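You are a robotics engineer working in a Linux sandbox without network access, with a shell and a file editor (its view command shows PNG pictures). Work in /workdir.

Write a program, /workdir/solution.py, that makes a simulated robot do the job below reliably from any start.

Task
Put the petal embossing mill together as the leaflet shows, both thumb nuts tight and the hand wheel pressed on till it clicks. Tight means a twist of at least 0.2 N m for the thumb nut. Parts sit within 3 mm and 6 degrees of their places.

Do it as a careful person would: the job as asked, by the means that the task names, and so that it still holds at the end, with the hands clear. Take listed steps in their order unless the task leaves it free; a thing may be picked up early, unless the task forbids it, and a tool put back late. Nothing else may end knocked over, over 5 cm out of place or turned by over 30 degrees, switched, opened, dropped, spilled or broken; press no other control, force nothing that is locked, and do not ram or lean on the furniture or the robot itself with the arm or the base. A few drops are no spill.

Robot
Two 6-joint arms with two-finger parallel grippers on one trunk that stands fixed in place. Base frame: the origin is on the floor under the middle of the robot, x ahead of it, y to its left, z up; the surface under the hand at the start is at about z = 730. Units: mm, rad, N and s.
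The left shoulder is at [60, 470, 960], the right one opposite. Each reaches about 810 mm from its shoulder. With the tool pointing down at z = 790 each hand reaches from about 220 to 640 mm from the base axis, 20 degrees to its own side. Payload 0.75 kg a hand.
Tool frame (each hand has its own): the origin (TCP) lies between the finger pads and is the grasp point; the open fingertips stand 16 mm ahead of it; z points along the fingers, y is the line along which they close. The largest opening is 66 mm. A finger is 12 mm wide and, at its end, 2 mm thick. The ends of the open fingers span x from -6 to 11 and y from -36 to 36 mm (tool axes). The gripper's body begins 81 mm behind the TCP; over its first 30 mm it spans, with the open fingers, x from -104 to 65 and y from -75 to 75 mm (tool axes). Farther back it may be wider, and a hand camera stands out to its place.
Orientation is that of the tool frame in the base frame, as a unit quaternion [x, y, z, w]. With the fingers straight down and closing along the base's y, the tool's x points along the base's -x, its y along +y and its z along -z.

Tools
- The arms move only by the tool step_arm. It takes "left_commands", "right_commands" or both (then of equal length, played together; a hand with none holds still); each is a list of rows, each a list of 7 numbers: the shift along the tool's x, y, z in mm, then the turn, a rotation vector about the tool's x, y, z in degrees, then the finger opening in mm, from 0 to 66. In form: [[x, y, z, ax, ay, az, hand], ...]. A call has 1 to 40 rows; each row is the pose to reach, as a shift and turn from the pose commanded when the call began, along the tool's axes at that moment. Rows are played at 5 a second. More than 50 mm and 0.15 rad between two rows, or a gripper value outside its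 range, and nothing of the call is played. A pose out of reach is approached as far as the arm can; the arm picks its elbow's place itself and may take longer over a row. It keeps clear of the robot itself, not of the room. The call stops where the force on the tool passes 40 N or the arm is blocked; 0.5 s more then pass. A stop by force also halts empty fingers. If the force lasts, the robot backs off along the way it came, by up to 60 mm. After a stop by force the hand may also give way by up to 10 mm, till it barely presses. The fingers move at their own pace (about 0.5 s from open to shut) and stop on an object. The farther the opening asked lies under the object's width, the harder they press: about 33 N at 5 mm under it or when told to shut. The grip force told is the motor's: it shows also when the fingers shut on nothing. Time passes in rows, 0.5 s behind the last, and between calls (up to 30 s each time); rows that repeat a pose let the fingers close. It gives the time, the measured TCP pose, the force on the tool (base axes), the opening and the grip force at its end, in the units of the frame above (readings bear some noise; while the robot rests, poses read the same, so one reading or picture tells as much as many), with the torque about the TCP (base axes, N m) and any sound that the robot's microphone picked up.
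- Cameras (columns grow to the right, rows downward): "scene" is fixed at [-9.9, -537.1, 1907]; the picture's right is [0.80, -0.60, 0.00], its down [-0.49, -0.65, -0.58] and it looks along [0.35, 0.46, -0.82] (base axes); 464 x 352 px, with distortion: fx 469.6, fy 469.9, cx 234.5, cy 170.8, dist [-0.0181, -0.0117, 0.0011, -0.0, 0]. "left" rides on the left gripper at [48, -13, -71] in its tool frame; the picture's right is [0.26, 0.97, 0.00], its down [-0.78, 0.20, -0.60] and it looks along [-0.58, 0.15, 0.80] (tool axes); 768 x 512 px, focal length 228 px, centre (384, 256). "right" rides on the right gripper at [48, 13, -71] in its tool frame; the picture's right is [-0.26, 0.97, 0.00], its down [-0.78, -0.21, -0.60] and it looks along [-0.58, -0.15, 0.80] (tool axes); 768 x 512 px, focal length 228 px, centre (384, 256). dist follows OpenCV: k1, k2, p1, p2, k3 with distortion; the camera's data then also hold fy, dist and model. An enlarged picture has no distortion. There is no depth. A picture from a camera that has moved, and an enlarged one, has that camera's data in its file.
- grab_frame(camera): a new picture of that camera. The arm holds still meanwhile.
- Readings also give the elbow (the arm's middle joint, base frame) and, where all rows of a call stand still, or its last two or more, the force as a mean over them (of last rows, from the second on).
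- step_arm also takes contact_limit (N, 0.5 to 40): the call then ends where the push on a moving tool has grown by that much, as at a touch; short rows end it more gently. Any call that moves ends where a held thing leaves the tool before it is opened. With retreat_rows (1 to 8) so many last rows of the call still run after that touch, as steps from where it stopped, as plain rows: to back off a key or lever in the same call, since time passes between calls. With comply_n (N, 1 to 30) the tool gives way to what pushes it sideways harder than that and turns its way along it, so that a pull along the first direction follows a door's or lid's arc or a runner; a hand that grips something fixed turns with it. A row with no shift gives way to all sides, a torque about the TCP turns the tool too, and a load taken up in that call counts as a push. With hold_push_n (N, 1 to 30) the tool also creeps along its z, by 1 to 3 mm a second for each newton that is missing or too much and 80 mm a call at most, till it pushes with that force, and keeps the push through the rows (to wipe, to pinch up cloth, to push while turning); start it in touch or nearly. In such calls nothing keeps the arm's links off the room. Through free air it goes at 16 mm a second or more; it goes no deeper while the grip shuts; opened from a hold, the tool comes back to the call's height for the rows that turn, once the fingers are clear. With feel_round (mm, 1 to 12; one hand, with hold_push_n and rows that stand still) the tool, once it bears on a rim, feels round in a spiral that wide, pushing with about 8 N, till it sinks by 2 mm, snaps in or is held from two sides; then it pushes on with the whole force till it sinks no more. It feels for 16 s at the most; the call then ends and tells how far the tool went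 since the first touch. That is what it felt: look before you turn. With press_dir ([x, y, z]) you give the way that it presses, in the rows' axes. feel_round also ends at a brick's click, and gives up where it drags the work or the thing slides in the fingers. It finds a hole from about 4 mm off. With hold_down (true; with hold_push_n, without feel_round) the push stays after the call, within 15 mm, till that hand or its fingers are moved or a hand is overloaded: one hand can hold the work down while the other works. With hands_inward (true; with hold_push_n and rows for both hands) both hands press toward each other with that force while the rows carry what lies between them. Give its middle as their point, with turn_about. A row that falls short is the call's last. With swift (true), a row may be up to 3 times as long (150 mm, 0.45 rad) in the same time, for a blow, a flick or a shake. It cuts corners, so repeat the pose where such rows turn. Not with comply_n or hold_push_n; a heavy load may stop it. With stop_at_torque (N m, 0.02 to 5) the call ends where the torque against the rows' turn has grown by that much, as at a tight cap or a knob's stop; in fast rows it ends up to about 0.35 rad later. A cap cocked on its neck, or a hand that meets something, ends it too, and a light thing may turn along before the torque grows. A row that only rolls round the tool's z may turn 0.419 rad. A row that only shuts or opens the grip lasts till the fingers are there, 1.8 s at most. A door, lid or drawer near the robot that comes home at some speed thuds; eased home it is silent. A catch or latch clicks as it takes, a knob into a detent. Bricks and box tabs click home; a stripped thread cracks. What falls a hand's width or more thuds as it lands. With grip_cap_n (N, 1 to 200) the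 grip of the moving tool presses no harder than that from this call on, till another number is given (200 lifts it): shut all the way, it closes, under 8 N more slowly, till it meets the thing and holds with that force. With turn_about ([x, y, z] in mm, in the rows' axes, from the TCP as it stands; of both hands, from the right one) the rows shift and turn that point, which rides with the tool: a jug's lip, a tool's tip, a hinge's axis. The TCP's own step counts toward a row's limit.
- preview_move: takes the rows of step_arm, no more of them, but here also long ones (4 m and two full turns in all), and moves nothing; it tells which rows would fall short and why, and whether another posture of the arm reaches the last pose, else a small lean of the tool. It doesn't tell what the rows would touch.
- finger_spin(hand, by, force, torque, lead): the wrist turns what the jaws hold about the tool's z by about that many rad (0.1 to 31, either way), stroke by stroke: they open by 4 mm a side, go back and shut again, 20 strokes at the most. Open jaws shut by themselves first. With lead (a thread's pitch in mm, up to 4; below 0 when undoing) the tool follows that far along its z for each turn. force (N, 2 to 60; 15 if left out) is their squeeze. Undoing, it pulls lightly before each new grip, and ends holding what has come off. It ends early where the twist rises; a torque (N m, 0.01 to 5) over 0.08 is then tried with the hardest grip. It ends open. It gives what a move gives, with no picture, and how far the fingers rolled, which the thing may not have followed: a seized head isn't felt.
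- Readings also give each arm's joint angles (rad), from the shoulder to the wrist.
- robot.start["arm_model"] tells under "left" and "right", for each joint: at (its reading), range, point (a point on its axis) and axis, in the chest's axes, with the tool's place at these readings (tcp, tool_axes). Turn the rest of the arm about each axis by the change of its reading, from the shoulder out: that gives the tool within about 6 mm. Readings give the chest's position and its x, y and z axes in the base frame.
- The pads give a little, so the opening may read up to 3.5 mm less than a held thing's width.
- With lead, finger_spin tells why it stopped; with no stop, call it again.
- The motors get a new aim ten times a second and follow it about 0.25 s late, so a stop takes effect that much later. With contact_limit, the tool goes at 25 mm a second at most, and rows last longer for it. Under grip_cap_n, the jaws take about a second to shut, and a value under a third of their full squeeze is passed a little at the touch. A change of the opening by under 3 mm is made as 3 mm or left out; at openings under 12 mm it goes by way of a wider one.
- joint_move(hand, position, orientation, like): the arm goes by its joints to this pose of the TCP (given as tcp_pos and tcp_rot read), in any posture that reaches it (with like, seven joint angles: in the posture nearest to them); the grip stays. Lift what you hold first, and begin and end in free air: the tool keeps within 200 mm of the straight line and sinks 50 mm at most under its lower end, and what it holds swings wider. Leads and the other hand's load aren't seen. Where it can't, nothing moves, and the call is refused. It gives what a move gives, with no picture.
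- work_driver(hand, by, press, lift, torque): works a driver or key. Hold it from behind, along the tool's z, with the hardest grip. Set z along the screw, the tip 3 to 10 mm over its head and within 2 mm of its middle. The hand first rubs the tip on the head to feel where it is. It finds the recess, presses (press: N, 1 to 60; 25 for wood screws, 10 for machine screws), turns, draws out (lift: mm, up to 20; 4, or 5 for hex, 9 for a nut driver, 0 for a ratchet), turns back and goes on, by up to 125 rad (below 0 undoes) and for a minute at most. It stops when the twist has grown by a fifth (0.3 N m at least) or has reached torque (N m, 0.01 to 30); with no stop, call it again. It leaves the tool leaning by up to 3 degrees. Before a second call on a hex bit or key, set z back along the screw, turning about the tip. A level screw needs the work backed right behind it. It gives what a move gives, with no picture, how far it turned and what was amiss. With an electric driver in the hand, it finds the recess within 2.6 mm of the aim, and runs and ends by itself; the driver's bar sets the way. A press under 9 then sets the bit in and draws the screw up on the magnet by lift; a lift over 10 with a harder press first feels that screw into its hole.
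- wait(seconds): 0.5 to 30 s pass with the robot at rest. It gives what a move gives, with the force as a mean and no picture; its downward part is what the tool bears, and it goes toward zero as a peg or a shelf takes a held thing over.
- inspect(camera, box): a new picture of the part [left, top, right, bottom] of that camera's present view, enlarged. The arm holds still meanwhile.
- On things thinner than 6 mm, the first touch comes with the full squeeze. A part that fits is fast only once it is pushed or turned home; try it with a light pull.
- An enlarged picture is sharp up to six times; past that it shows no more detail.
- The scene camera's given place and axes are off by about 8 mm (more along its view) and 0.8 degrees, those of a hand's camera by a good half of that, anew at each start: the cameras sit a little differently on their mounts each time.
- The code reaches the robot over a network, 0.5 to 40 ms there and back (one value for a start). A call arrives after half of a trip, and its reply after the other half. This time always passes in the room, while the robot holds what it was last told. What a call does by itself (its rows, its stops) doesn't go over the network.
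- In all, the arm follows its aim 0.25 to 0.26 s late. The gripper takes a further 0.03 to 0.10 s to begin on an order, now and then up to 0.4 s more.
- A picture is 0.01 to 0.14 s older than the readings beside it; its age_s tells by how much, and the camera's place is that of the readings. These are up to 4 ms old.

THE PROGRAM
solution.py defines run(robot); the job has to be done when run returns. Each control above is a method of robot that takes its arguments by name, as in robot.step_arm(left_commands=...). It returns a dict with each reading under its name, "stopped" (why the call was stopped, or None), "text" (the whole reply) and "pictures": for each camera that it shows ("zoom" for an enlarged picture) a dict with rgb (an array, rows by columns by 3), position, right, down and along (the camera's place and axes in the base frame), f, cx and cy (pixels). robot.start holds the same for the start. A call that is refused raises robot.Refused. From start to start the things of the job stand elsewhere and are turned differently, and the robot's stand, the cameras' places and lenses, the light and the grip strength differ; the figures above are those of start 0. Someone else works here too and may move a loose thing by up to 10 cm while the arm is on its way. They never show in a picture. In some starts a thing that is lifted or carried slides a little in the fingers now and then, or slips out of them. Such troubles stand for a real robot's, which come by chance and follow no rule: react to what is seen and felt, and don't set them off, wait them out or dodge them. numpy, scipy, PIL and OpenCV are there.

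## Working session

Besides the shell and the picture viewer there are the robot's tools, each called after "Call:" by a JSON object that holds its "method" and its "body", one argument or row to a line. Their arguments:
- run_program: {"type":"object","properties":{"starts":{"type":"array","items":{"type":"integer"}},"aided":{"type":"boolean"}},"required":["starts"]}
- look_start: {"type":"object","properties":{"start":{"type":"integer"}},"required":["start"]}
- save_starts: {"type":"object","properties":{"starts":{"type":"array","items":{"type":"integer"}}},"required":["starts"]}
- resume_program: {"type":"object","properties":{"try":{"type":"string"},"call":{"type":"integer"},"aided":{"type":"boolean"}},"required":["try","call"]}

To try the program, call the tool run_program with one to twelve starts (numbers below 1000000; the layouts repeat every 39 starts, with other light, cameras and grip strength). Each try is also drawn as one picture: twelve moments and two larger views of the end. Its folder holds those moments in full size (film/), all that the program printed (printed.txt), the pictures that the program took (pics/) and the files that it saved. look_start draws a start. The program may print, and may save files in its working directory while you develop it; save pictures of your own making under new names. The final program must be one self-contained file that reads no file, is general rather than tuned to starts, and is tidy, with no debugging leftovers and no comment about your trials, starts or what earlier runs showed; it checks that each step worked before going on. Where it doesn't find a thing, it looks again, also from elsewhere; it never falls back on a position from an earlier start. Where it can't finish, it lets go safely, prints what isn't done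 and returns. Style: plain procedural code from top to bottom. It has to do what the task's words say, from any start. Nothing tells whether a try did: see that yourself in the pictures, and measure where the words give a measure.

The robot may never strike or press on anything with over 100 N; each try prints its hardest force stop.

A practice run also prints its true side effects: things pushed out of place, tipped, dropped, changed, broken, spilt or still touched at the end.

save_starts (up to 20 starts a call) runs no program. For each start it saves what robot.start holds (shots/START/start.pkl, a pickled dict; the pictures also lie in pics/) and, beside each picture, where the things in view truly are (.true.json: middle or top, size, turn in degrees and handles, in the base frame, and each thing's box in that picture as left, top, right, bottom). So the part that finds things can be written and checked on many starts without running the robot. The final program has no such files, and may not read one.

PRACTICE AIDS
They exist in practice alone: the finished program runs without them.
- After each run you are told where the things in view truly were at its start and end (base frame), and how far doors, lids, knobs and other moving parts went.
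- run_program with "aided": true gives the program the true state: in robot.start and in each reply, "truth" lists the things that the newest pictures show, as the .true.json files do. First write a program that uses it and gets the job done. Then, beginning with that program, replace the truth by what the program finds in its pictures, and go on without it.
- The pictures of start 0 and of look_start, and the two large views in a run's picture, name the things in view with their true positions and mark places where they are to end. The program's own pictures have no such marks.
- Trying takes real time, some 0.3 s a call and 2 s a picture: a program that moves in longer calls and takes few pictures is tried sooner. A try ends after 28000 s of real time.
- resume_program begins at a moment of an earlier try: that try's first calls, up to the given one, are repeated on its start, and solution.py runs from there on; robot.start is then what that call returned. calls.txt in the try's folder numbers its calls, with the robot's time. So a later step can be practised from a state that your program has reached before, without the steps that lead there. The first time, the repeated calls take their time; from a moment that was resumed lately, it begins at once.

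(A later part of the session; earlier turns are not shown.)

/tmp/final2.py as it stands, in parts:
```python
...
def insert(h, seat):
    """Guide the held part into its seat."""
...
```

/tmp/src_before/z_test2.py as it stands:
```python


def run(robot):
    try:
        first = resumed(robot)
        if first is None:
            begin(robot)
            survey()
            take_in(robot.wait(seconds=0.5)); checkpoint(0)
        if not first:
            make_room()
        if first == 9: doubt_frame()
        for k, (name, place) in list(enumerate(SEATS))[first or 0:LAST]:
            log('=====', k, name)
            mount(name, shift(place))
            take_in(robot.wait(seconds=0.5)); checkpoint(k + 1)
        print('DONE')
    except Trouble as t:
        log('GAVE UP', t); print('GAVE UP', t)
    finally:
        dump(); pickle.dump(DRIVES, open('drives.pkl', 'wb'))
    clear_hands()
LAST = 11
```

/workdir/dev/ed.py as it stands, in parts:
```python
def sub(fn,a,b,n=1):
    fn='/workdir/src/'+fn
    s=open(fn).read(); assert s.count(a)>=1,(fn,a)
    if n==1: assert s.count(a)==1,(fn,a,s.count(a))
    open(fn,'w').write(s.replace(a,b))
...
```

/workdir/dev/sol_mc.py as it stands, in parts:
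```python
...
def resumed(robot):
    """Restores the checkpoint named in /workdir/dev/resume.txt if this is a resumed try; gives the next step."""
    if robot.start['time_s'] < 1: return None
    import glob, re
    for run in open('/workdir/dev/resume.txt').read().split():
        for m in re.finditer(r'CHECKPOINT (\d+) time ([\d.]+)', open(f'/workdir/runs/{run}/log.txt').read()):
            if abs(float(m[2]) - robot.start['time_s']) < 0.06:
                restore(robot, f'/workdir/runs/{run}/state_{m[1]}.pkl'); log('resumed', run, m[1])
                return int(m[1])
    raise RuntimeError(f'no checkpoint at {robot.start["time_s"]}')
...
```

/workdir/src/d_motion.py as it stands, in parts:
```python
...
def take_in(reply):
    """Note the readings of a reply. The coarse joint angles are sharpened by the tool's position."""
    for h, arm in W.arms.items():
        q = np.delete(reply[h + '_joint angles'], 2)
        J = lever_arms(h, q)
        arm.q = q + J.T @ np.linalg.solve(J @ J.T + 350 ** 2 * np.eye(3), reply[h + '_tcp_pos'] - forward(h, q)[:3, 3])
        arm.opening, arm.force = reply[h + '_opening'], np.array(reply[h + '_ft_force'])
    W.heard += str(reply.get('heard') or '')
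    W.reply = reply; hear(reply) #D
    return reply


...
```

```bash
cd /workdir; python3 - <<'EOF'
import sys; sys.path.insert(0,'/workdir/dev')
from ed import sub
sub('d_motion.py', "        arm.opening, arm.force = reply[h + '_opening'], np.array(reply[h + '_ft_force'])\n",
"        arm.opening, arm.force = reply[h + '_opening'], np.array(reply[h + '_ft_force'])\n        arm.torque = np.array(reply[h + '_wrist_torque']) #D\n")
EOF
./build_final.sh /tmp/final2.py; diff /tmp/final.py /tmp/final2.py | grep '^[<>]' | cut -c1-150 | head -120; ./build.sh z_test2.py
```

```text
2137 /tmp/final2.py
<     masses = [(0.8, (base + elbow) / 2, 2), (0.9, (elbow + wrist) / 2, 3), (1.0, wrist + 80 * T[..., :3, 2], 6), (load, T[..., :3, 3], 6)]
>     masses = [(0.8, (base + elbow) / 2, 2), (0.9, (elbow + wrist) / 2, 3),
>               (1.0, wrist + 80 * T[..., :3, 2], 6), (load, T[..., :3, 3], 6)]
<     pieces.append(prism([[u * x, z] for u in (1, -1) for x, z in ((8.3, 0), (9.55, 1.4), (9.55, notch or height))], 1, -9.55, 9.55))
>     body = [[u * x, z] for u in (1, -1) for x, z in ((8.3, 0), (9.55, 1.4), (9.55, notch or height))]
>     pieces.append(prism(body, 1, -9.55, 9.55))
<              + [pinch for s in (1, -1) for pinch in (([0, 7.5 * s, 23], X, 28.2, 0.8), ([0, 7 * s, 16.5], Z, 33, 1.5))], 50, 53, steady=3, twin=[0, 
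>              + [pinch for s in (1, -1) for pinch in (([0, 7.5 * s, 23], X, 28.2, 0.8), ([0, 7 * s, 16.5], Z, 33, 1.5))],
>              50, 53, steady=3, twin=[0, 0, 16.5]),
<              [([0, y, z], X, 56, (y / 18) ** 2 + cost) for y in (0, -15, 15, -32, 32) for z, cost in ((4.5, 0), (7.5, 2), (9.3, 5))],
<              19, 23, lifted=10, mass=0.15),
>              [([0, y, z], X, 56, (y / 18) ** 2 + cost) for y in (0, -15, 15, -32, 32)
>               for z, cost in ((4.5, 0), (7.5, 2), (9.3, 5))], 19, 23, lifted=10, mass=0.15),
<     profile = sum(cv2.remap(V.smooth, g.astype(np.float32), None, cv2.INTER_LINEAR, borderMode=cv2.BORDER_REPLICATE) for g in grids) / 3
>     profile = sum(cv2.remap(V.smooth, g.astype(np.float32), None, cv2.INTER_LINEAR, borderMode=cv2.BORDER_REPLICATE)
>                   for g in grids) / 3
<         gold |= (glare > 0) & (np.bincount(glare[gold], minlength=n) > 2 * np.sqrt(np.bincount(glare.ravel(), minlength=n)))[glare]
>         on_gold = np.bincount(glare[gold], minlength=n) > 2 * np.sqrt(np.bincount(glare.ravel(), minlength=n))
>         gold |= (glare > 0) & on_gold[glare]
<             wood=(blue < -0.42) & (red > 0.03) & (red < 0.45) & ~gold, board=(blue > -0.13) & (np.abs(red) < 0.15) & (light > -0.8))
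>             wood=(blue < -0.42) & (red > 0.03) & (red < 0.45) & ~gold,
>             board=(blue > -0.13) & (np.abs(red) < 0.15) & (light > -0.8))
> def loose_things():
>     return [t for t in W.things if t.seat is None and not any(t is arm.held for arm in W.arms.values())]
> 
> 
<     return [(t.kind.model, t.T) for t in W.things if t.seat is None and t is not skip and not any(t is a.held for a in W.arms.values())]
>     return [(t.kind.model, t.T) for t in loose_things() if t is not skip]
<         arm.opening, arm.force, arm.torque = reply[h + '_opening'], np.array(reply[h + '_ft_force']), np.array(reply[h + '_wrist_torque'])
>         arm.opening, arm.force = reply[h + '_opening'], np.array(reply[h + '_ft_force'])
<     arm.trim = np.clip(arm.trim + learn * np.clip(miss, -0.6 * DEG, 0.6 * DEG) * np.array([way > 0, way < 0]), -0.9 * DEG, 0.9 * DEG)
>     lesson = learn * np.clip(miss, -0.6 * DEG, 0.6 * DEG) * np.array([way > 0, way < 0])
>     arm.trim = np.clip(arm.trim + lesson, -0.9 * DEG, 0.9 * DEG)
<     steps = np.max([np.linalg.norm(np.diff(T[:, :3, 3], axis=0), axis=1), 270 * turns, 200 * np.abs(np.diff(q, axis=0)).max(1)], 0)
>     shifts = np.linalg.norm(np.diff(T[:, :3, 3], axis=0), axis=1)
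>     steps = np.max([shifts, 270 * turns, 200 * np.abs(np.diff(q, axis=0)).max(1)], 0)
<     paths = [np.vstack([np.linspace(p, q, int(np.abs(q - p).max() / 0.03) + 1, endpoint=False) for p, q in zip(w, w[1:])] + [goal])
<              for w in ways]
>     paths = [np.vstack([np.linspace(p, q, int(np.abs(q - p).max() / 0.03) + 1, endpoint=False)
>                         for p, q in zip(w, w[1:])] + [goal]) for w in ways]
<         fits += [refine(views, W.frame, T, belief(T, 20, 5), others, (12, 8, 5, 3, 2, 1.2)) for T in sweep(V, W.frame, guesses, reach, others, 5)]
>         fits += [refine(views, W.frame, T, belief(T, 20, 5), others, (12, 8, 5, 3, 2, 1.2))
>                  for T in sweep(V, W.frame, guesses, reach, others, 5)]
<         fits = [refine([V], W.frame, T, belief(T, 20, 5), others, (12, 8, 5, 3, 2, 1.2)) for T in sweep(V, W.frame, guesses, 45, others, 6)]
>         fits = [refine([V], W.frame, T, belief(T, 20, 5), others, (12, 8, 5, 3, 2, 1.2))
>                 for T in sweep(V, W.frame, guesses, 45, others, 6)]
<     return np.where(in_reach(q), 0.5 * (limits ** 2).sum(-1) + stretch ** 2 + 0.1 * np.abs(q[..., 3]) + 0.05 * np.abs(q[..., 5]), np.inf)
>     cost = 0.5 * (limits ** 2).sum(-1) + stretch ** 2 + 0.1 * np.abs(q[..., 3]) + 0.05 * np.abs(q[..., 5])
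>     return np.where(in_reach(q), cost, np.inf)
<         if not any(hidden(m, T, eyes[i], target[None], 8)[0] for m, T in screens) and free_room(h, q[i:i + 1], WIDE_OPEN, shapes)[0] > 24:
>         screened = any(hidden(m, T, eyes[i], target[None], 8)[0] for m, T in screens)
>         if not screened and free_room(h, q[i:i + 1], WIDE_OPEN, shapes)[0] > 24:
<     lying = shift(np.r_[place[:2], floor_under(place) + kind.lifted / 2]) @ turns_about(Z, int(16 + 0.55 * model.radius))[:, None] @ kind.rests
<     lying = lying.reshape(-1, 4, 4)
>     foot = shift(np.r_[place[:2], floor_under(place) + kind.lifted / 2])
>     lying = (foot @ turns_about(Z, int(16 + 0.55 * model.radius))[:, None] @ kind.rests).reshape(-1, 4, 4)
<         W.holders.append((solid([box(-half[0], half[0], -half[1], half[1], 0, top)]), pose(turn(yaw * Z), np.r_[centre[:2], W.board[2, 3]])))
>         holder = solid([box(-half[0], half[0], -half[1], half[1], 0, top)])
>         W.holders.append((holder, pose(turn(yaw * Z), np.r_[centre[:2], W.board[2, 3]])))
<     for thing in [t for t in W.things if t.seat is None and not any(t is a.held for a in W.arms.values())]:
>     for thing in loose_things():
<             if missing(name) <= 0 or not whole or not -215 < x[0] < 215 + 60 * lenient or abs(x[1]) > 560 or np.linalg.norm(place - V.eye) > 480:
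>             within = -215 < x[0] < 215 + 60 * lenient and abs(x[1]) < 560 and np.linalg.norm(place - V.eye) < 480
>             if missing(name) <= 0 or not whole or not within:
<     tips = (np.c_[up[:, 0], -np.abs(up[:, 1]), up[:, 2]] @ finger_slice(15.5, -40).T).min(1) - np.abs(up[:, 1]) * (widths[grasp] / 2 + 5)
>     tips = (np.c_[up[:, 0], -np.abs(up[:, 1]), up[:, 2]] @ finger_slice(15.5, -40).T).min(1)
>     tips -= np.abs(up[:, 1]) * (widths[grasp] / 2 + 5)
<     earlier = [(W.kinds[name], place) for name, place in SEATS[:step]]
<     return [(W.frame, frame_pose())] + [(k.model, frame_pose() @ shift(place - back * (k.entry + 20) * k.way)) for k, place in earlier]
>     F, earlier = frame_pose(), [(W.kinds[name], place) for name, place in SEATS[:step]]
>     return [(W.frame, F)] + [(k.model, F @ shift(place - back * (k.entry + 20) * k.way)) for k, place in earlier]
<     """A grasp that comes askew or off centre, so that the closing fingers drag the part into a proper one. None if there is none."""
>     """A grasp that comes askew or off centre, so that the closing fingers drag the part into a proper one, or None."""
<     """The best proper grasp on a part at T once its turn has come. None if the mill then hems it in, or if it is in the way before."""
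>     """The best proper grasp on a part at T once its turn has come. None if it is hemmed in then, or in the way before."""
<     return spin(np.outer(skew, Z)) @ shift(np.c_[aside, -front, -z.min(1)]) @ T, 3 * lean ** 2 + 0.04 * np.abs(aside) + 3 * np.abs(skew)
>     costs = 3 * lean ** 2 + 0.04 * np.abs(aside) + 3 * np.abs(skew)
>     return spin(np.outer(skew, Z)) @ shift(np.c_[aside, -front, -z.min(1)]) @ T, costs
<                 ends.append(Record(sites=sites[room >= 4], costs=costs[room >= 4] + then.cost + length / 80, offset=(length + 9) * way))
>                 ends.append(Record(sites=sites[room >= 4], costs=costs[room >= 4] + then.cost + length / 80,
>                                    offset=(length + 9) * way))
<     V = place_view(Record(hand=h, q=q, f=arm.focal, c=np.array([384, 256]), size=np.array([768, 512]), gripper=gripper(arm.opening, 1)))
>     V = place_view(Record(hand=h, q=q, f=arm.focal, c=np.array([384, 256]), size=np.array([768, 512]),
>                           gripper=gripper(arm.opening, 1)))
<     """The tool pose that has the held part in its seat, by new pictures, and whether they show more than a sliver of the frame."""
>     """The tool pose that has the held part in its seat, by new pictures, and whether they show the frame well."""
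<         F = refine(views, W.frame, frame_pose(), belief(frame_pose(), 0.4, 0.15), covers(views[0]) + seated_shapes(), (3, 2, 1.2)).T
>         prior = belief(frame_pose(), 0.4, 0.15)
>         F = refine(views, W.frame, prior.T, prior, covers(views[0]) + seated_shapes(), (3, 2, 1.2)).T
<     """Carry the held part before its seat, and gives the seat as this grasp meets it. None if the grasp does not suit."""
>     """Carry the held part before its seat. Gives the seat as this grasp meets it, or None if the grasp does not suit."""
<     """Take the tool along way until it is at most so short of T, or stuck. A part that goes in level tips easily, so it is spared."""
>     """Take the tool along way until it is at most so short of T, or stuck. A level way is gone more gently."""
<     """See whether a part just let go lies in its seat. If it does not seem to, look once more from elsewhere, and all round the seat."""
>     """See whether a part just let go lies in its seat. In doubt, look once more from elsewhere, and all round the seat."""
2246 ../solution.py
```

Call:
{"method": "run_program", "body": {
  "starts": [149,162,163,164,165,166,167,168,169,170,171,172]
}}

```text
start 149: the program ran to its end; ended at 1266 s after 807 calls; force stops 0; side effects: none; picture: runs/036_start149/film.png
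truly, at the start (base frame, mm): rubber roller middle [390.0, 361.0, 763.0], turned 111.0 degrees; brass vein roller middle [390.0, -210.0, 763.0], turned 172.0 degrees; bearing block middle [355.0, 161.0, 755.0], turned -30.0 degrees; pressure block middle [631.0, 372.0, 747.0], turned 114.0 degrees; bearing block middle [413.0, 222.0, 755.0], turned -143.0 degrees; pressure block middle [316.0, -241.0, 747.0], turned 152.0 degrees; bridge plate middle [570.0, 350.0, 753.0], turned -90.0 degrees; feed table middle [539.0, -89.0, 761.0], turned 0.0 degrees; thumb nut middle [360.0, 80.0, 746.0], turned 110.0 degrees; thumb nut middle [338.0, -114.0, 746.0], turned 90.0 degrees; hand wheel middle [550.0, -256.0, 773.0], turned 90.0 degrees; mill frame middle [496.0, 80.0, 806.0], turned -90.0 degrees; purple craft board middle [480.0, 80.0, 751.0], turned -90.0 degrees
truly, at the end (base frame, mm): rubber roller middle [511.0, 70.0, 797.0], turned 1.0 degrees; brass vein roller middle [510.0, 78.0, 833.0], turned 1.0 degrees; bearing block middle [512.0, 16.0, 822.0], turned -89.0 degrees; pressure block middle [510.0, 140.0, 846.0], turned 91.0 degrees; bearing block middle [510.0, 140.0, 822.0], turned -89.0 degrees; bridge plate middle [511.0, 77.0, 859.0], turned 91.0 degrees; feed table middle [455.0, 77.0, 801.0], turned 91.0 degrees; thumb nut middle [529.0, 141.0, 870.0], turned 74.0 degrees; thumb nut middle [493.0, 16.0, 870.0], turned 73.0 degrees; hand wheel middle [512.0, -13.0, 797.0], turned 1.0 degrees; teal painting shirt middle [572.0, -679.0, 762.0], its own corners (two of the hem, then the upper outer ends) [[651.0, -674.0, 731.0], [579.0, -683.0, 731.0], [523.0, -581.0, 731.0], [627.0, -756.0, 731.0]], the middle of its top edge [488.0, -657.0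, 735.0], 20% lying open
DONE

start 162: the program ran to its end; ended at 1209 s after 793 calls; force stops 0; side effects: none; picture: runs/036_start162/film.png
truly, at the start (base frame, mm): rubber roller middle [340.0, 310.0, 763.0], turned 126.0 degrees; brass vein roller middle [340.0, -260.0, 763.0], turned 166.0 degrees; bearing block middle [345.0, -43.0, 755.0], turned 105.0 degrees; pressure block middle [298.0, 101.0, 747.0], turned -39.0 degrees; bearing block middle [596.0, -194.0, 755.0], turned -19.0 degrees; pressure block middle [480.0, -98.0, 747.0], turned -179.0 degrees; bridge plate middle [520.0, 300.0, 753.0], turned -90.0 degrees; feed table middle [580.0, -265.0, 761.0], turned -75.0 degrees; thumb nut middle [391.0, -82.0, 746.0], turned -8.0 degrees; thumb nut middle [350.0, -363.0, 746.0], turned 24.0 degrees; hand wheel middle [500.0, -306.0, 773.0], turned 90.0 degrees; mill frame middle [446.0, 30.0, 806.0], turned -90.0 degrees; purple craft board middle [430.0, 30.0, 751.0], turned -90.0 degrees
truly, at the end (base frame, mm): rubber roller middle [462.0, 24.0, 797.0], turned 2.0 degrees; brass vein roller middle [462.0, 34.0, 833.0], turned 3.0 degrees; bearing block middle [464.0, -29.0, 822.0], turned -87.0 degrees; pressure block middle [464.0, -29.0, 846.0], turned 93.0 degrees; bridge plate middle [462.0, 33.0, 859.0], turned -88.0 degrees; feed table middle [405.0, 30.0, 801.0], turned -87.0 degrees; thumb nut middle [478.0, 96.0, 870.0], turned -109.0 degrees; thumb nut middle [445.0, -30.0, 870.0], turned 155.0 degrees; hand wheel middle [465.0, -58.0, 797.0], turned -178.0 degrees; teal painting shirt middle [522.0, -729.0, 762.0], its own corners (two of the hem, then the upper outer ends) [[601.0, -725.0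, 731.0], [529.0, -733.0, 731.0], [473.0, -631.0, 731.0], [577.0, -806.0, 731.0]], the middle of its top edge [438.0, -707.0, 735.0], 20% lying open
DONE

start 163: the program ran to its end; ended at 1127 s after 731 calls; force stops 0; side effects: none; picture: runs/036_start163/film.png
truly, at the start (base frame, mm): rubber roller middle [340.0, 310.0, 763.0], turned 124.0 degrees; brass vein roller middle [340.0, -260.0, 763.0], turned -173.0 degrees; bearing block middle [441.0, 380.0, 755.0], turned -82.0 degrees; pressure block middle [392.0, 235.0, 747.0], turned -61.0 degrees; bearing block middle [444.0, -100.0, 755.0], turned 45.0 degrees; pressure block middle [564.0, -294.0, 747.0], turned -130.0 degrees; bridge plate middle [520.0, 300.0, 753.0], turned -90.0 degrees; feed table middle [336.0, 34.0, 761.0], turned -9.0 degrees; thumb nut middle [280.0, 379.0, 746.0], turned 40.0 degrees; thumb nut middle [578.0, -197.0, 746.0], turned 38.0 degrees; hand wheel middle [500.0, -306.0, 773.0], turned 90.0 degrees; mill frame middle [446.0, 30.0, 806.0], turned -90.0 degrees; purple craft board middle [430.0, 30.0, 751.0], turned -90.0 degrees; embossing mill leaflet middle [742.0, -21.0, 863.0], turned -86.0 degrees
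truly, at the end (base frame, mm): rubber roller middle [461.0, 20.0, 797.0], turned -1.0 degrees; brass vein roller middle [461.0, 29.0, 833.0], turned -1.0 degrees; bearing block middle [463.0, 91.0, 822.0], turned -91.0 degrees; pressure block middle [463.0, 91.0, 846.0], turned 89.0 degrees; bearing block middle [460.0, -33.0, 822.0], turned -91.0 degrees; bridge plate middle [461.0, 28.0, 859.0], turned -92.0 degrees; feed table middle [405.0, 30.0, 801.0], turned 88.0 degrees; thumb nut middle [482.0, 90.0, 870.0], turned -172.0 degrees; hand wheel middle [459.0, -63.0, 797.0], turned -1.0 degrees; teal painting shirt middle [522.0, -729.0, 762.0], its own corners (two of the hem, then the upper outer ends) [[601.0, -725.0, 731.0], [529.0, -733.0, 731.0], [473.0, -631.0, 731.0], [577.0, -806.0, 731.0]], the middle of its top edge [438.0, -707.0, 735.0], 20% lying open
DONE

start 164: the program ran to its end; ended at 1143 s after 708 calls; force stops 0; side effects: none; picture: runs/036_start164/film.png
truly, at the start (base frame, mm): rubber roller middle [290.0, 310.0, 763.0], turned 138.0 degrees; brass vein roller middle [290.0, -260.0, 763.0], turned -180.0 degrees; bearing block middle [541.0, 289.0, 755.0], turned 148.0 degrees; pressure block middle [330.0, 137.0, 747.0], turned -85.0 degrees; bearing block middle [509.0, -287.0, 755.0], turned -52.0 degrees; pressure block middle [241.0, -120.0, 747.0], turned 28.0 degrees; bridge plate middle [470.0, 300.0, 753.0], turned -90.0 degrees; feed table middle [487.0, -94.0, 761.0], turned -171.0 degrees; thumb nut middle [296.0, 44.0, 746.0], turned 155.0 degrees; thumb nut middle [513.0, 81.0, 746.0], turned 58.0 degrees; hand wheel middle [450.0, -306.0, 773.0], turned 90.0 degrees; mill frame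 middle [396.0, 30.0, 806.0], turned -90.0 degrees; purple craft board middle [380.0, 30.0, 751.0], turned -90.0 degrees; embossing mill leaflet middle [711.0, 29.0, 863.0], turned -85.0 degrees
truly, at the end (base frame, mm): rubber roller middle [412.0, 22.0, 797.0], turned 2.0 degrees; brass vein roller middle [412.0, 32.0, 833.0], turned 3.0 degrees; bearing block middle [409.0, 93.0, 822.0], turned 93.0 degrees; bearing block middle [415.0, -31.0, 822.0], turned -87.0 degrees; pressure block middle [415.0, -31.0, 846.0], turned -88.0 degrees; bridge plate middle [411.0, 31.0, 859.0], turned -88.0 degrees; feed table middle [356.0, 29.0, 801.0], turned 92.0 degrees; thumb nut middle [396.0, -32.0, 870.0], turned 131.0 degrees; thumb nut middle [429.0, 94.0, 870.0], turned 157.0 degrees; hand wheel middle [416.0, -60.0, 797.0], turned 2.0 degrees; teal painting shirt middle [472.0, -729.0, 762.0], its own corners (two of the hem, then the upper outer ends) [[551.0, -725.0, 731.0], [479.0, -733.0, 731.0], [423.0, -631.0, 731.0], [527.0, -806.0, 731.0]], the middle of its top edge [388.0, -707.0, 735.0], 20% lying open
DONE

start 165: the program ran to its end; ended at 1135 s after 770 calls; force stops 0; side effects: none; picture: runs/036_start165/film.png
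truly, at the start (base frame, mm): rubber roller middle [340.0, 311.0, 763.0], turned 133.0 degrees; brass vein roller middle [340.0, -260.0, 763.0], turned 179.0 degrees; bearing block middle [278.0, 31.0, 755.0], turned 55.0 degrees; pressure block middle [586.0, 162.0, 747.0], turned -1.0 degrees; bearing block middle [490.0, 185.0, 755.0], turned -168.0 degrees; pressure block middle [347.0, 54.0, 747.0], turned 105.0 degrees; bridge plate middle [520.0, 300.0, 753.0], turned -90.0 degrees; feed table middle [542.0, -126.0, 761.0], turned 126.0 degrees; thumb nut middle [293.0, 191.0, 746.0], turned 139.0 degrees; thumb nut middle [575.0, -238.0, 746.0], turned -167.0 degrees; hand wheel middle [500.0, -306.0, 773.0], turned 90.0 degrees; mill frame middle [446.0, 30.0, 806.0], turned -90.0 degrees; purple craft board middle [430.0, 30.0, 751.0], turned -90.0 degrees; embossing mill leaflet middle [748.0, -54.0, 863.0], turned -88.0 degrees
truly, at the end (base frame, mm): rubber roller middle [460.0, 22.0, 797.0], turned 1.0 degrees; brass vein roller middle [459.0, 31.0, 833.0], turned 1.0 degrees; bearing block middle [461.0, -31.0, 822.0], turned -89.0 degrees; pressure block middle [459.0, 93.0, 846.0], turned 91.0 degrees; bearing block middle [459.0, 93.0, 822.0], turned -89.0 degrees; pressure block middle [461.0, -31.0, 846.0], turned 91.0 degrees; bridge plate middle [460.0, 30.0, 859.0], turned 91.0 degrees; feed table middle [404.0, 30.0, 801.0], turned 91.0 degrees; thumb nut middle [478.0, 93.0, 870.0], turned -40.0 degrees; thumb nut middle [442.0, -31.0, 870.0], turned -168.0 degrees; hand wheel middle [461.0, -61.0, 797.0], turned 1.0 degrees; teal painting shirt middle [522.0, -729.0, 762.0], its own corners (two of the hem, then the upper outer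 ends) [[601.0, -724.0, 731.0], [529.0, -733.0, 731.0], [473.0, -631.0, 731.0], [577.0, -806.0, 731.0]], the middle of its top edge [438.0, -707.0, 735.0], 20% lying open
DONE

start 166: the program ran to its end; ended at 1690 s after 1001 calls; force stops 0; side effects: none; picture: runs/036_start166/film.png
truly, at the start (base frame, mm): rubber roller middle [290.0, 311.0, 763.0], turned 127.0 degrees; brass vein roller middle [290.0, -260.0, 763.0], turned -176.0 degrees; bearing block middle [295.0, 84.0, 755.0], turned -170.0 degrees; pressure block middle [344.0, 328.0, 747.0], turned 4.0 degrees; bearing block middle [571.0, -291.0, 739.0], turned 138.0 degrees; pressure block middle [516.0, -42.0, 747.0], turned 94.0 degrees; bridge plate middle [470.0, 300.0, 753.0], turned -90.0 degrees; feed table middle [441.0, -95.0, 761.0], turned -23.0 degrees; thumb nut middle [252.0, 9.0, 746.0], turned -39.0 degrees; thumb nut middle [408.0, 191.0, 746.0], turned 60.0 degrees; hand wheel middle [450.0, -306.0, 773.0], turned 90.0 degrees; mill frame middle [396.0, 30.0, 806.0], turned -90.0 degrees; purple craft board middle [380.0, 30.0, 751.0], turned -90.0 degrees
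truly, at the end (base frame, mm): rubber roller middle [410.0, 21.0, 797.0], turned 0.0 degrees; brass vein roller middle [410.0, 30.0, 833.0], turned 0.0 degrees; bearing block middle [410.0, 92.0, 822.0], turned -90.0 degrees; pressure block middle [410.0, 92.0, 846.0], turned 90.0 degrees; bearing block middle [411.0, -31.0, 822.0], turned -90.0 degrees; bridge plate middle [409.0, 29.0, 859.0], turned -90.0 degrees; feed table middle [355.0, 30.0, 801.0], turned 91.0 degrees; thumb nut middle [392.0, -32.0, 870.0], turned 168.0 degrees; thumb nut middle [429.0, 92.0, 870.0], turned 29.0 degrees; hand wheel middle [410.0, -61.0, 797.0], turned 0.0 degrees; teal painting shirt middle [472.0, -729.0, 762.0], its own corners (two of the hem, then the upper outer ends) [[551.0, -724.0, 731.0], [479.0, -733.0, 731.0], [423.0, -631.0, 731.0], [527.0, -806.0, 731.0]], the middle of its top edge [388.0, -707.0, 735.0], 20% lying open
DONE

start 167: the program ran to its end; ended at 1161 s after 823 calls; force stops 0; side effects: none; picture: runs/036_start167/film.png
truly, at the start (base frame, mm): rubber roller middle [390.0, 410.0, 763.0], turned 117.0 degrees; brass vein roller middle [390.0, -160.0, 763.0], turned 173.0 degrees; bearing block middle [482.0, 448.0, 755.0], turned 30.0 degrees; pressure block middle [383.0, 205.0, 747.0], turned -121.0 degrees; bearing block middle [621.0, -252.0, 755.0], turned -113.0 degrees; pressure block middle [549.0, -154.0, 747.0], turned -118.0 degrees; bridge plate middle [570.0, 400.0, 753.0], turned -90.0 degrees; feed table middle [347.0, 66.0, 761.0], turned -89.0 degrees; thumb nut middle [429.0, -21.0, 746.0], turned 168.0 degrees; thumb nut middle [511.0, 16.0, 746.0], turned -104.0 degrees; hand wheel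 middle [550.0, -206.0, 773.0], turned 90.0 degrees; mill frame middle [496.0, 130.0, 806.0], turned -90.0 degrees; purple craft board middle [480.0, 130.0, 751.0], turned -90.0 degrees
truly, at the end (base frame, mm): rubber roller middle [510.0, 121.0, 797.0], turned 0.0 degrees; brass vein roller middle [511.0, 129.0, 833.0], turned 1.0 degrees; bearing block middle [510.0, 191.0, 822.0], turned 91.0 degrees; pressure block middle [509.0, 191.0, 846.0], turned -89.0 degrees; bearing block middle [511.0, 67.0, 822.0], turned 91.0 degrees; pressure block middle [511.0, 67.0, 846.0], turned 91.0 degrees; bridge plate middle [511.0, 129.0, 859.0], turned -90.0 degrees; feed table middle [454.0, 129.0, 801.0], turned -89.0 degrees; thumb nut middle [528.0, 192.0, 870.0], turned 139.0 degrees; thumb nut middle [491.0, 67.0, 870.0], turned -58.0 degrees; hand wheel middle [511.0, 38.0, 797.0], turned 0.0 degrees; teal painting shirt middle [572.0, -629.0, 762.0], its own corners (two of the hem, then the upper outer ends) [[651.0, -625.0, 731.0], [579.0, -633.0, 731.0], [523.0, -531.0, 731.0], [627.0, -706.0, 731.0]], the middle of its top edge [488.0, -607.0, 735.0], 20% lying open; mill frame middle [496.0, 129.0, 806.0], turned -89.0 degrees; purple craft board middle [480.0, 130.0, 751.0], turned -90.0 degrees
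DONE

start 168: the program ran to its end; ended at 1038 s after 709 calls; force stops 0; side effects: none; picture: runs/036_start168/film.png
truly, at the start (base frame, mm): rubber roller middle [290.0, 360.0, 763.0], turned 113.0 degrees; brass vein roller middle [290.0, -210.0, 763.0], turned 172.0 degrees; bearing block middle [337.0, 389.0, 755.0], turned -23.0 degrees; pressure block middle [259.0, 88.0, 747.0], turned 27.0 degrees; bearing block middle [273.0, -67.0, 755.0], turned 160.0 degrees; pressure block middle [291.0, 33.0, 747.0], turned 128.0 degrees; bridge plate middle [470.0, 350.0, 753.0], turned -90.0 degrees; feed table middle [371.0, -251.0, 761.0], turned -162.0 degrees; thumb nut middle [416.0, -47.0, 746.0], turned 151.0 degrees; thumb nut middle [216.0, 182.0, 746.0], turned 155.0 degrees; hand wheel middle [450.0, -256.0, 773.0], turned 90.0 degrees; mill frame middle [396.0, 80.0, 806.0], turned -90.0 degrees; purple craft board middle [380.0, 80.0, 751.0], turned -90.0 degrees; embossing mill leaflet middle [689.0, 57.0, 863.0], turned -94.0 degrees
truly, at the end (base frame, mm): rubber roller middle [409.0, 70.0, 797.0], turned 130.0 degrees; brass vein roller middle [409.0, 78.0, 833.0], turned 2.0 degrees; bearing block middle [406.0, 141.0, 822.0], turned -88.0 degrees; pressure block middle [406.0, 141.0, 846.0], turned 92.0 degrees; bearing block middle [411.0, 17.0, 822.0], turned -88.0 degrees; pressure block middle [411.0, 17.0, 846.0], turned -88.0 degrees; bridge plate middle [408.0, 79.0, 859.0], turned -88.0 degrees; feed table middle [352.0, 77.0, 801.0], turned -88.0 degrees; thumb nut middle [392.0, 17.0, 870.0], turned 108.0 degrees; thumb nut middle [425.0, 142.0, 870.0], turned -110.0 degrees; hand wheel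 middle [411.0, -12.0, 797.0], turned 2.0 degrees; teal painting shirt middle [472.0, -679.0, 762.0], its own corners (two of the hem, then the upper outer ends) [[551.0, -675.0, 731.0], [479.0, -683.0, 731.0], [423.0, -581.0, 731.0], [527.0, -756.0, 731.0]], the middle of its top edge [388.0, -657.0, 735.0], 20% lying open; mill frame middle [395.0, 79.0, 806.0], turned -88.0 degrees
DONE

start 169: the program ran to its end; ended at 1276 s after 840 calls; force stops 0; side effects: none; picture: runs/036_start169/film.png
truly, at the start (base frame, mm): rubber roller middle [390.0, 310.0, 763.0], turned 114.0 degrees; brass vein roller middle [390.0, -260.0, 763.0], turned -166.0 degrees; bearing block middle [522.0, 174.0, 755.0], turned 141.0 degrees; pressure block middle [596.0, 191.0, 747.0], turned -130.0 degrees; bearing block middle [456.0, 218.0, 755.0], turned -58.0 degrees; pressure block middle [539.0, -121.0, 747.0], turned 41.0 degrees; bridge plate middle [570.0, 300.0, 753.0], turned -90.0 degrees; feed table middle [313.0, -186.0, 761.0], turned -162.0 degrees; thumb nut middle [509.0, 326.0, 746.0], turned 115.0 degrees; thumb nut middle [384.0, 165.0, 746.0], turned -24.0 degrees; hand wheel middle [550.0, -306.0, 773.0], turned 90.0 degrees; mill frame middle [496.0, 30.0, 806.0], turned -90.0 degrees; purple craft board middle [480.0, 30.0, 751.0], turned -90.0 degrees
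truly, at the end (base frame, mm): rubber roller middle [506.0, 17.0, 797.0], turned -3.0 degrees; brass vein roller middle [506.0, 27.0, 833.0], turned -3.0 degrees; bearing block middle [504.0, -36.0, 822.0], turned -93.0 degrees; pressure block middle [510.0, 88.0, 846.0], turned -93.0 degrees; bearing block middle [510.0, 88.0, 822.0], turned -93.0 degrees; pressure block middle [504.0, -36.0, 846.0], turned -93.0 degrees; bridge plate middle [507.0, 25.0, 859.0], turned -93.0 degrees; feed table middle [451.0, 29.0, 801.0], turned -93.0 degrees; thumb nut middle [529.0, 87.0, 870.0], turned -65.0 degrees; thumb nut middle [485.0, -35.0, 870.0], turned -167.0 degrees; hand wheel middle [503.0, -66.0, 797.0], turned -3.0 degrees; teal painting shirt middle [572.0, -729.0, 762.0], its own corners (two of the hem, then the upper outer ends) [[651.0, -725.0, 731.0], [579.0, -733.0, 731.0], [523.0, -631.0, 731.0], [627.0, -806.0, 731.0]], the middle of its top edge [488.0, -707.0, 735.0], 20% lying open
DONE

start 170: the program ran to its end; ended at 1402 s after 912 calls; force stops 0; side effects: none; picture: runs/036_start170/film.png
truly, at the start (base frame, mm): rubber roller middle [390.0, 310.0, 763.0], turned 126.0 degrees; brass vein roller middle [390.0, -260.0, 763.0], turned 180.0 degrees; bearing block middle [442.0, 325.0, 755.0], turned 72.0 degrees; pressure block middle [340.0, 94.0, 747.0], turned 47.0 degrees; bearing block middle [367.0, 149.0, 755.0], turned 18.0 degrees; pressure block middle [292.0, -226.0, 739.0], turned -37.0 degrees; bridge plate middle [570.0, 300.0, 753.0], turned -90.0 degrees; feed table middle [608.0, 77.0, 761.0], turned 79.0 degrees; thumb nut middle [341.0, -147.0, 746.0], turned 127.0 degrees; thumb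 nut middle [508.0, -135.0, 746.0], turned -147.0 degrees; hand wheel middle [550.0, -306.0, 773.0], turned 90.0 degrees; mill frame middle [496.0, 30.0, 806.0], turned -90.0 degrees; purple craft board middle [480.0, 30.0, 751.0], turned -90.0 degrees
truly, at the end (base frame, mm): rubber roller middle [515.0, 19.0, 797.0], turned 131.0 degrees; brass vein roller middle [516.0, 28.0, 833.0], turned -2.0 degrees; bearing block middle [518.0, 90.0, 822.0], turned 88.0 degrees; pressure block middle [517.0, 90.0, 846.0], turned -92.0 degrees; bearing block middle [513.0, -34.0, 822.0], turned 88.0 degrees; pressure block middle [513.0, -34.0, 846.0], turned 88.0 degrees; bridge plate middle [515.0, 27.0, 859.0], turned -93.0 degrees; feed table middle [459.0, 29.0, 801.0], turned 88.0 degrees; thumb nut middle [494.0, -33.0, 870.0], turned -118.0 degrees; thumb nut middle [536.0, 89.0, 870.0], turned -132.0 degrees; hand wheel middle [512.0, -63.0, 797.0], turned -2.0 degrees; teal painting shirt middle [572.0, -729.0, 762.0], its own corners (two of the hem, then the upper outer ends) [[651.0, -725.0, 731.0], [579.0, -733.0, 731.0], [523.0, -631.0, 731.0], [627.0, -806.0, 731.0]], the middle of its top edge [488.0, -707.0, 735.0], 20% lying open
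DONE

start 171: the program ran to its end; ended at 1063 s after 728 calls; force stops 0; side effects: none; picture: runs/036_start171/film.png
truly, at the start (base frame, mm): rubber roller middle [340.0, 311.0, 763.0], turned 139.0 degrees; brass vein roller middle [340.0, -260.0, 763.0], turned 175.0 degrees; bearing block middle [617.0, 282.0, 751.0], turned -71.0 degrees; pressure block middle [450.0, 379.0, 747.0], turned -18.0 degrees; bearing block middle [284.0, -31.0, 755.0], turned 119.0 degrees; pressure block middle [301.0, 62.0, 747.0], turned -170.0 degrees; bridge plate middle [520.0, 300.0, 753.0], turned -90.0 degrees; feed table middle [596.0, -300.0, 761.0], turned -132.0 degrees; thumb nut middle [589.0, 132.0, 746.0], turned 110.0 degrees; thumb nut middle [436.0, -284.0, 746.0], turned 71.0 degrees; hand wheel middle [500.0, -306.0, 773.0], turned 90.0 degrees; mill frame middle [446.0, 30.0, 806.0], turned -90.0 degrees; purple craft board middle [430.0, 30.0, 751.0], turned -90.0 degrees; embossing mill leaflet middle [737.0, 0.0, 863.0], turned -92.0 degrees
truly, at the end (base frame, mm): rubber roller middle [461.0, 24.0, 797.0], turned 2.0 degrees; brass vein roller middle [461.0, 32.0, 833.0], turned 2.0 degrees; bearing block middle [459.0, 94.0, 822.0], turned -88.0 degrees; pressure block middle [459.0, 94.0, 846.0], turned -88.0 degrees; bearing block middle [463.0, -29.0, 822.0], turned -88.0 degrees; pressure block middle [464.0, -29.0, 846.0], turned 92.0 degrees; bridge plate middle [461.0, 32.0, 859.0], turned -88.0 degrees; feed table middle [405.0, 30.0, 801.0], turned -88.0 degrees; thumb nut middle [478.0, 95.0, 870.0], turned 89.0 degrees; thumb nut middle [445.0, -30.0, 870.0], turned 89.0 degrees; hand wheel middle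 [464.0, -59.0, 797.0], turned 2.0 degrees; teal painting shirt middle [522.0, -729.0, 762.0], its own corners (two of the hem, then the upper outer ends) [[601.0, -724.0, 731.0], [529.0, -733.0, 731.0], [473.0, -631.0, 731.0], [577.0, -806.0, 731.0]], the middle of its top edge [438.0, -707.0, 735.0], 20% lying open
DONE

start 172: the program ran to its end; ended at 1125 s after 760 calls; force stops 0; side effects: none; picture: runs/036_start172/film.png
truly, at the start (base frame, mm): rubber roller middle [290.0, 410.0, 763.0], turned 137.0 degrees; brass vein roller middle [290.0, -160.0, 763.0], turned 178.0 degrees; bearing block middle [375.0, 347.0, 755.0], turned 66.0 degrees; pressure block middle [536.0, 126.0, 747.0], turned 81.0 degrees; bearing block middle [330.0, 255.0, 755.0], turned -35.0 degrees; pressure block middle [200.0, 74.0, 744.0], turned -125.0 degrees; bridge plate middle [470.0, 400.0, 753.0], turned -90.0 degrees; feed table middle [531.0, -194.0, 761.0], turned -51.0 degrees; thumb nut middle [368.0, 461.0, 746.0], turned 124.0 degrees; thumb nut middle [428.0, -163.0, 746.0], turned 180.0 degrees; hand wheel middle [450.0, -206.0, 773.0], turned 90.0 degrees; mill frame middle [396.0, 130.0, 806.0], turned -90.0 degrees; purple craft board middle [380.0, 130.0, 751.0], turned -90.0 degrees; embossing mill leaflet middle [718.0, 154.0, 863.0], turned -91.0 degrees
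truly, at the end (base frame, mm): rubber roller middle [407.0, 124.0, 797.0], turned 1.0 degrees; pressure block middle [408.0, 71.0, 846.0], turned 91.0 degrees; bearing block middle [408.0, 71.0, 822.0], turned 91.0 degrees; bridge plate middle [407.0, 133.0, 859.0], turned -89.0 degrees; feed table middle [352.0, 132.0, 801.0], turned -90.0 degrees; thumb nut middle [426.0, 195.0, 870.0], turned 31.0 degrees; thumb nut middle [389.0, 70.0, 870.0], turned -87.0 degrees; hand wheel middle [408.0, 41.0, 797.0], turned 1.0 degrees; teal painting shirt middle [472.0, -629.0, 762.0], its own corners (two of the hem, then the upper outer ends) [[551.0, -625.0, 731.0], [479.0, -633.0, 731.0], [423.0, -531.0, 731.0], [527.0, -706.0, 731.0]], the middle of its top edge [388.0, -607.0, 735.0], 20% lying open; mill frame middle [394.0, 133.0, 806.0], turned -89.0 degrees; purple craft board middle [380.0, 130.0, 751.0], turned -90.0 degrees
DONE
```

```bash
cd /workdir; for d in runs/036_start*; do echo "== $d: $(grep -c -i 'trouble' $d/log.txt) troubles; clicks: $(grep -c -E 'SOUND.*(click|snap)' $d/log.txt); other sounds: $(grep SOUND $d/log.txt | grep -v -E 'click|snap' | wc -l)"; grep -i 'trouble' $d/log.txt | cut -c1-130; grep SOUND $d/log.txt | grep -v -E 'click|snap' | cut -c1-160; done; grep -i -E "fail|Traceback" /tmp/all0.txt /tmp/all1.txt | head; wc -l /tmp/all?.txt
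```

```text
== runs/036_start149: 0 troubles; clicks: 1; other sounds: 0
== runs/036_start162: 1 troubles; clicks: 1; other sounds: 0
[ 466.2   827] TROUBLE the left arm was stopped: stopped in row 5 (left hand): the held thing left the tool; the commanded pose is
== runs/036_start163: 0 troubles; clicks: 1; other sounds: 0
== runs/036_start164: 0 troubles; clicks: 1; other sounds: 0
== runs/036_start165: 0 troubles; clicks: 1; other sounds: 0
== runs/036_start166: 4 troubles; clicks: 1; other sounds: 0
[ 140.3   244] TROUBLE the right arm was stopped: stopped in row 6 (right hand): the held thing left the tool; the commanded pose 
[1288.2  2393] TROUBLE the right arm was stopped: stopped in row 4 (right hand): the held thing left the tool; the commanded pose 
[1326.5  2435] TROUBLE the feed table is not where it was
[1611.4  2783] TROUBLE the feed table is not where it was
== runs/036_start167: 1 troubles; clicks: 1; other sounds: 0
[1130.3  2174] TROUBLE the feed table lies differently now
== runs/036_start168: 1 troubles; clicks: 1; other sounds: 0
[ 384.1   708] TROUBLE the left arm cannot move so: it found no way there; nothing moved
== runs/036_start169: 0 troubles; clicks: 1; other sounds: 0
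== runs/036_start170: 0 troubles; clicks: 1; other sounds: 0
== runs/036_start171: 0 troubles; clicks: 1; other sounds: 0
== runs/036_start172: 0 troubles; clicks: 1; other sounds: 0
/tmp/all0.txt:27 481s room: 8r FAIL 9 there is no way to take the hand wheel FORGET,FORGET,FORGET,FORGET,FORGET,FORGET,FORGET,FORGET,FORGET,FORGET,FORGET,FORGET
/tmp/all1.txt:27 509s room: 8:moved,ROUGHr,down,pr FAIL 9 there is no way to take the hand wheel FORGET,FORGET,FORGET,FORGET,FORGET,FORGET,FORGET,FORGET,FORGET,FORGET,FORGET,FORGET
/tmp/all1.txt:29 1048s room:pr,down 3r FAIL 5 no grasp brings the pressure block to its place moved,moved,pr,down,pr,down,pr,down,pr,down,pr,down
/tmp/all1.txt:30 60s room:moved,FORGET,FORGET,FORGET,FORGET,FORGET,FORGET,FORGET,FORGET,FORGET,FORGET,FORGET 2:ROUGHr,down,pr 3r FAIL 10 there is no way to take the feed table FORGET,FORGET,FORGET,FORGET,FORGET,FORGET,FORGET,FORGET,FORGET,FORGET,FORGET,FORGET
  39 /tmp/all0.txt
  39 /tmp/all1.txt
  78 total
```

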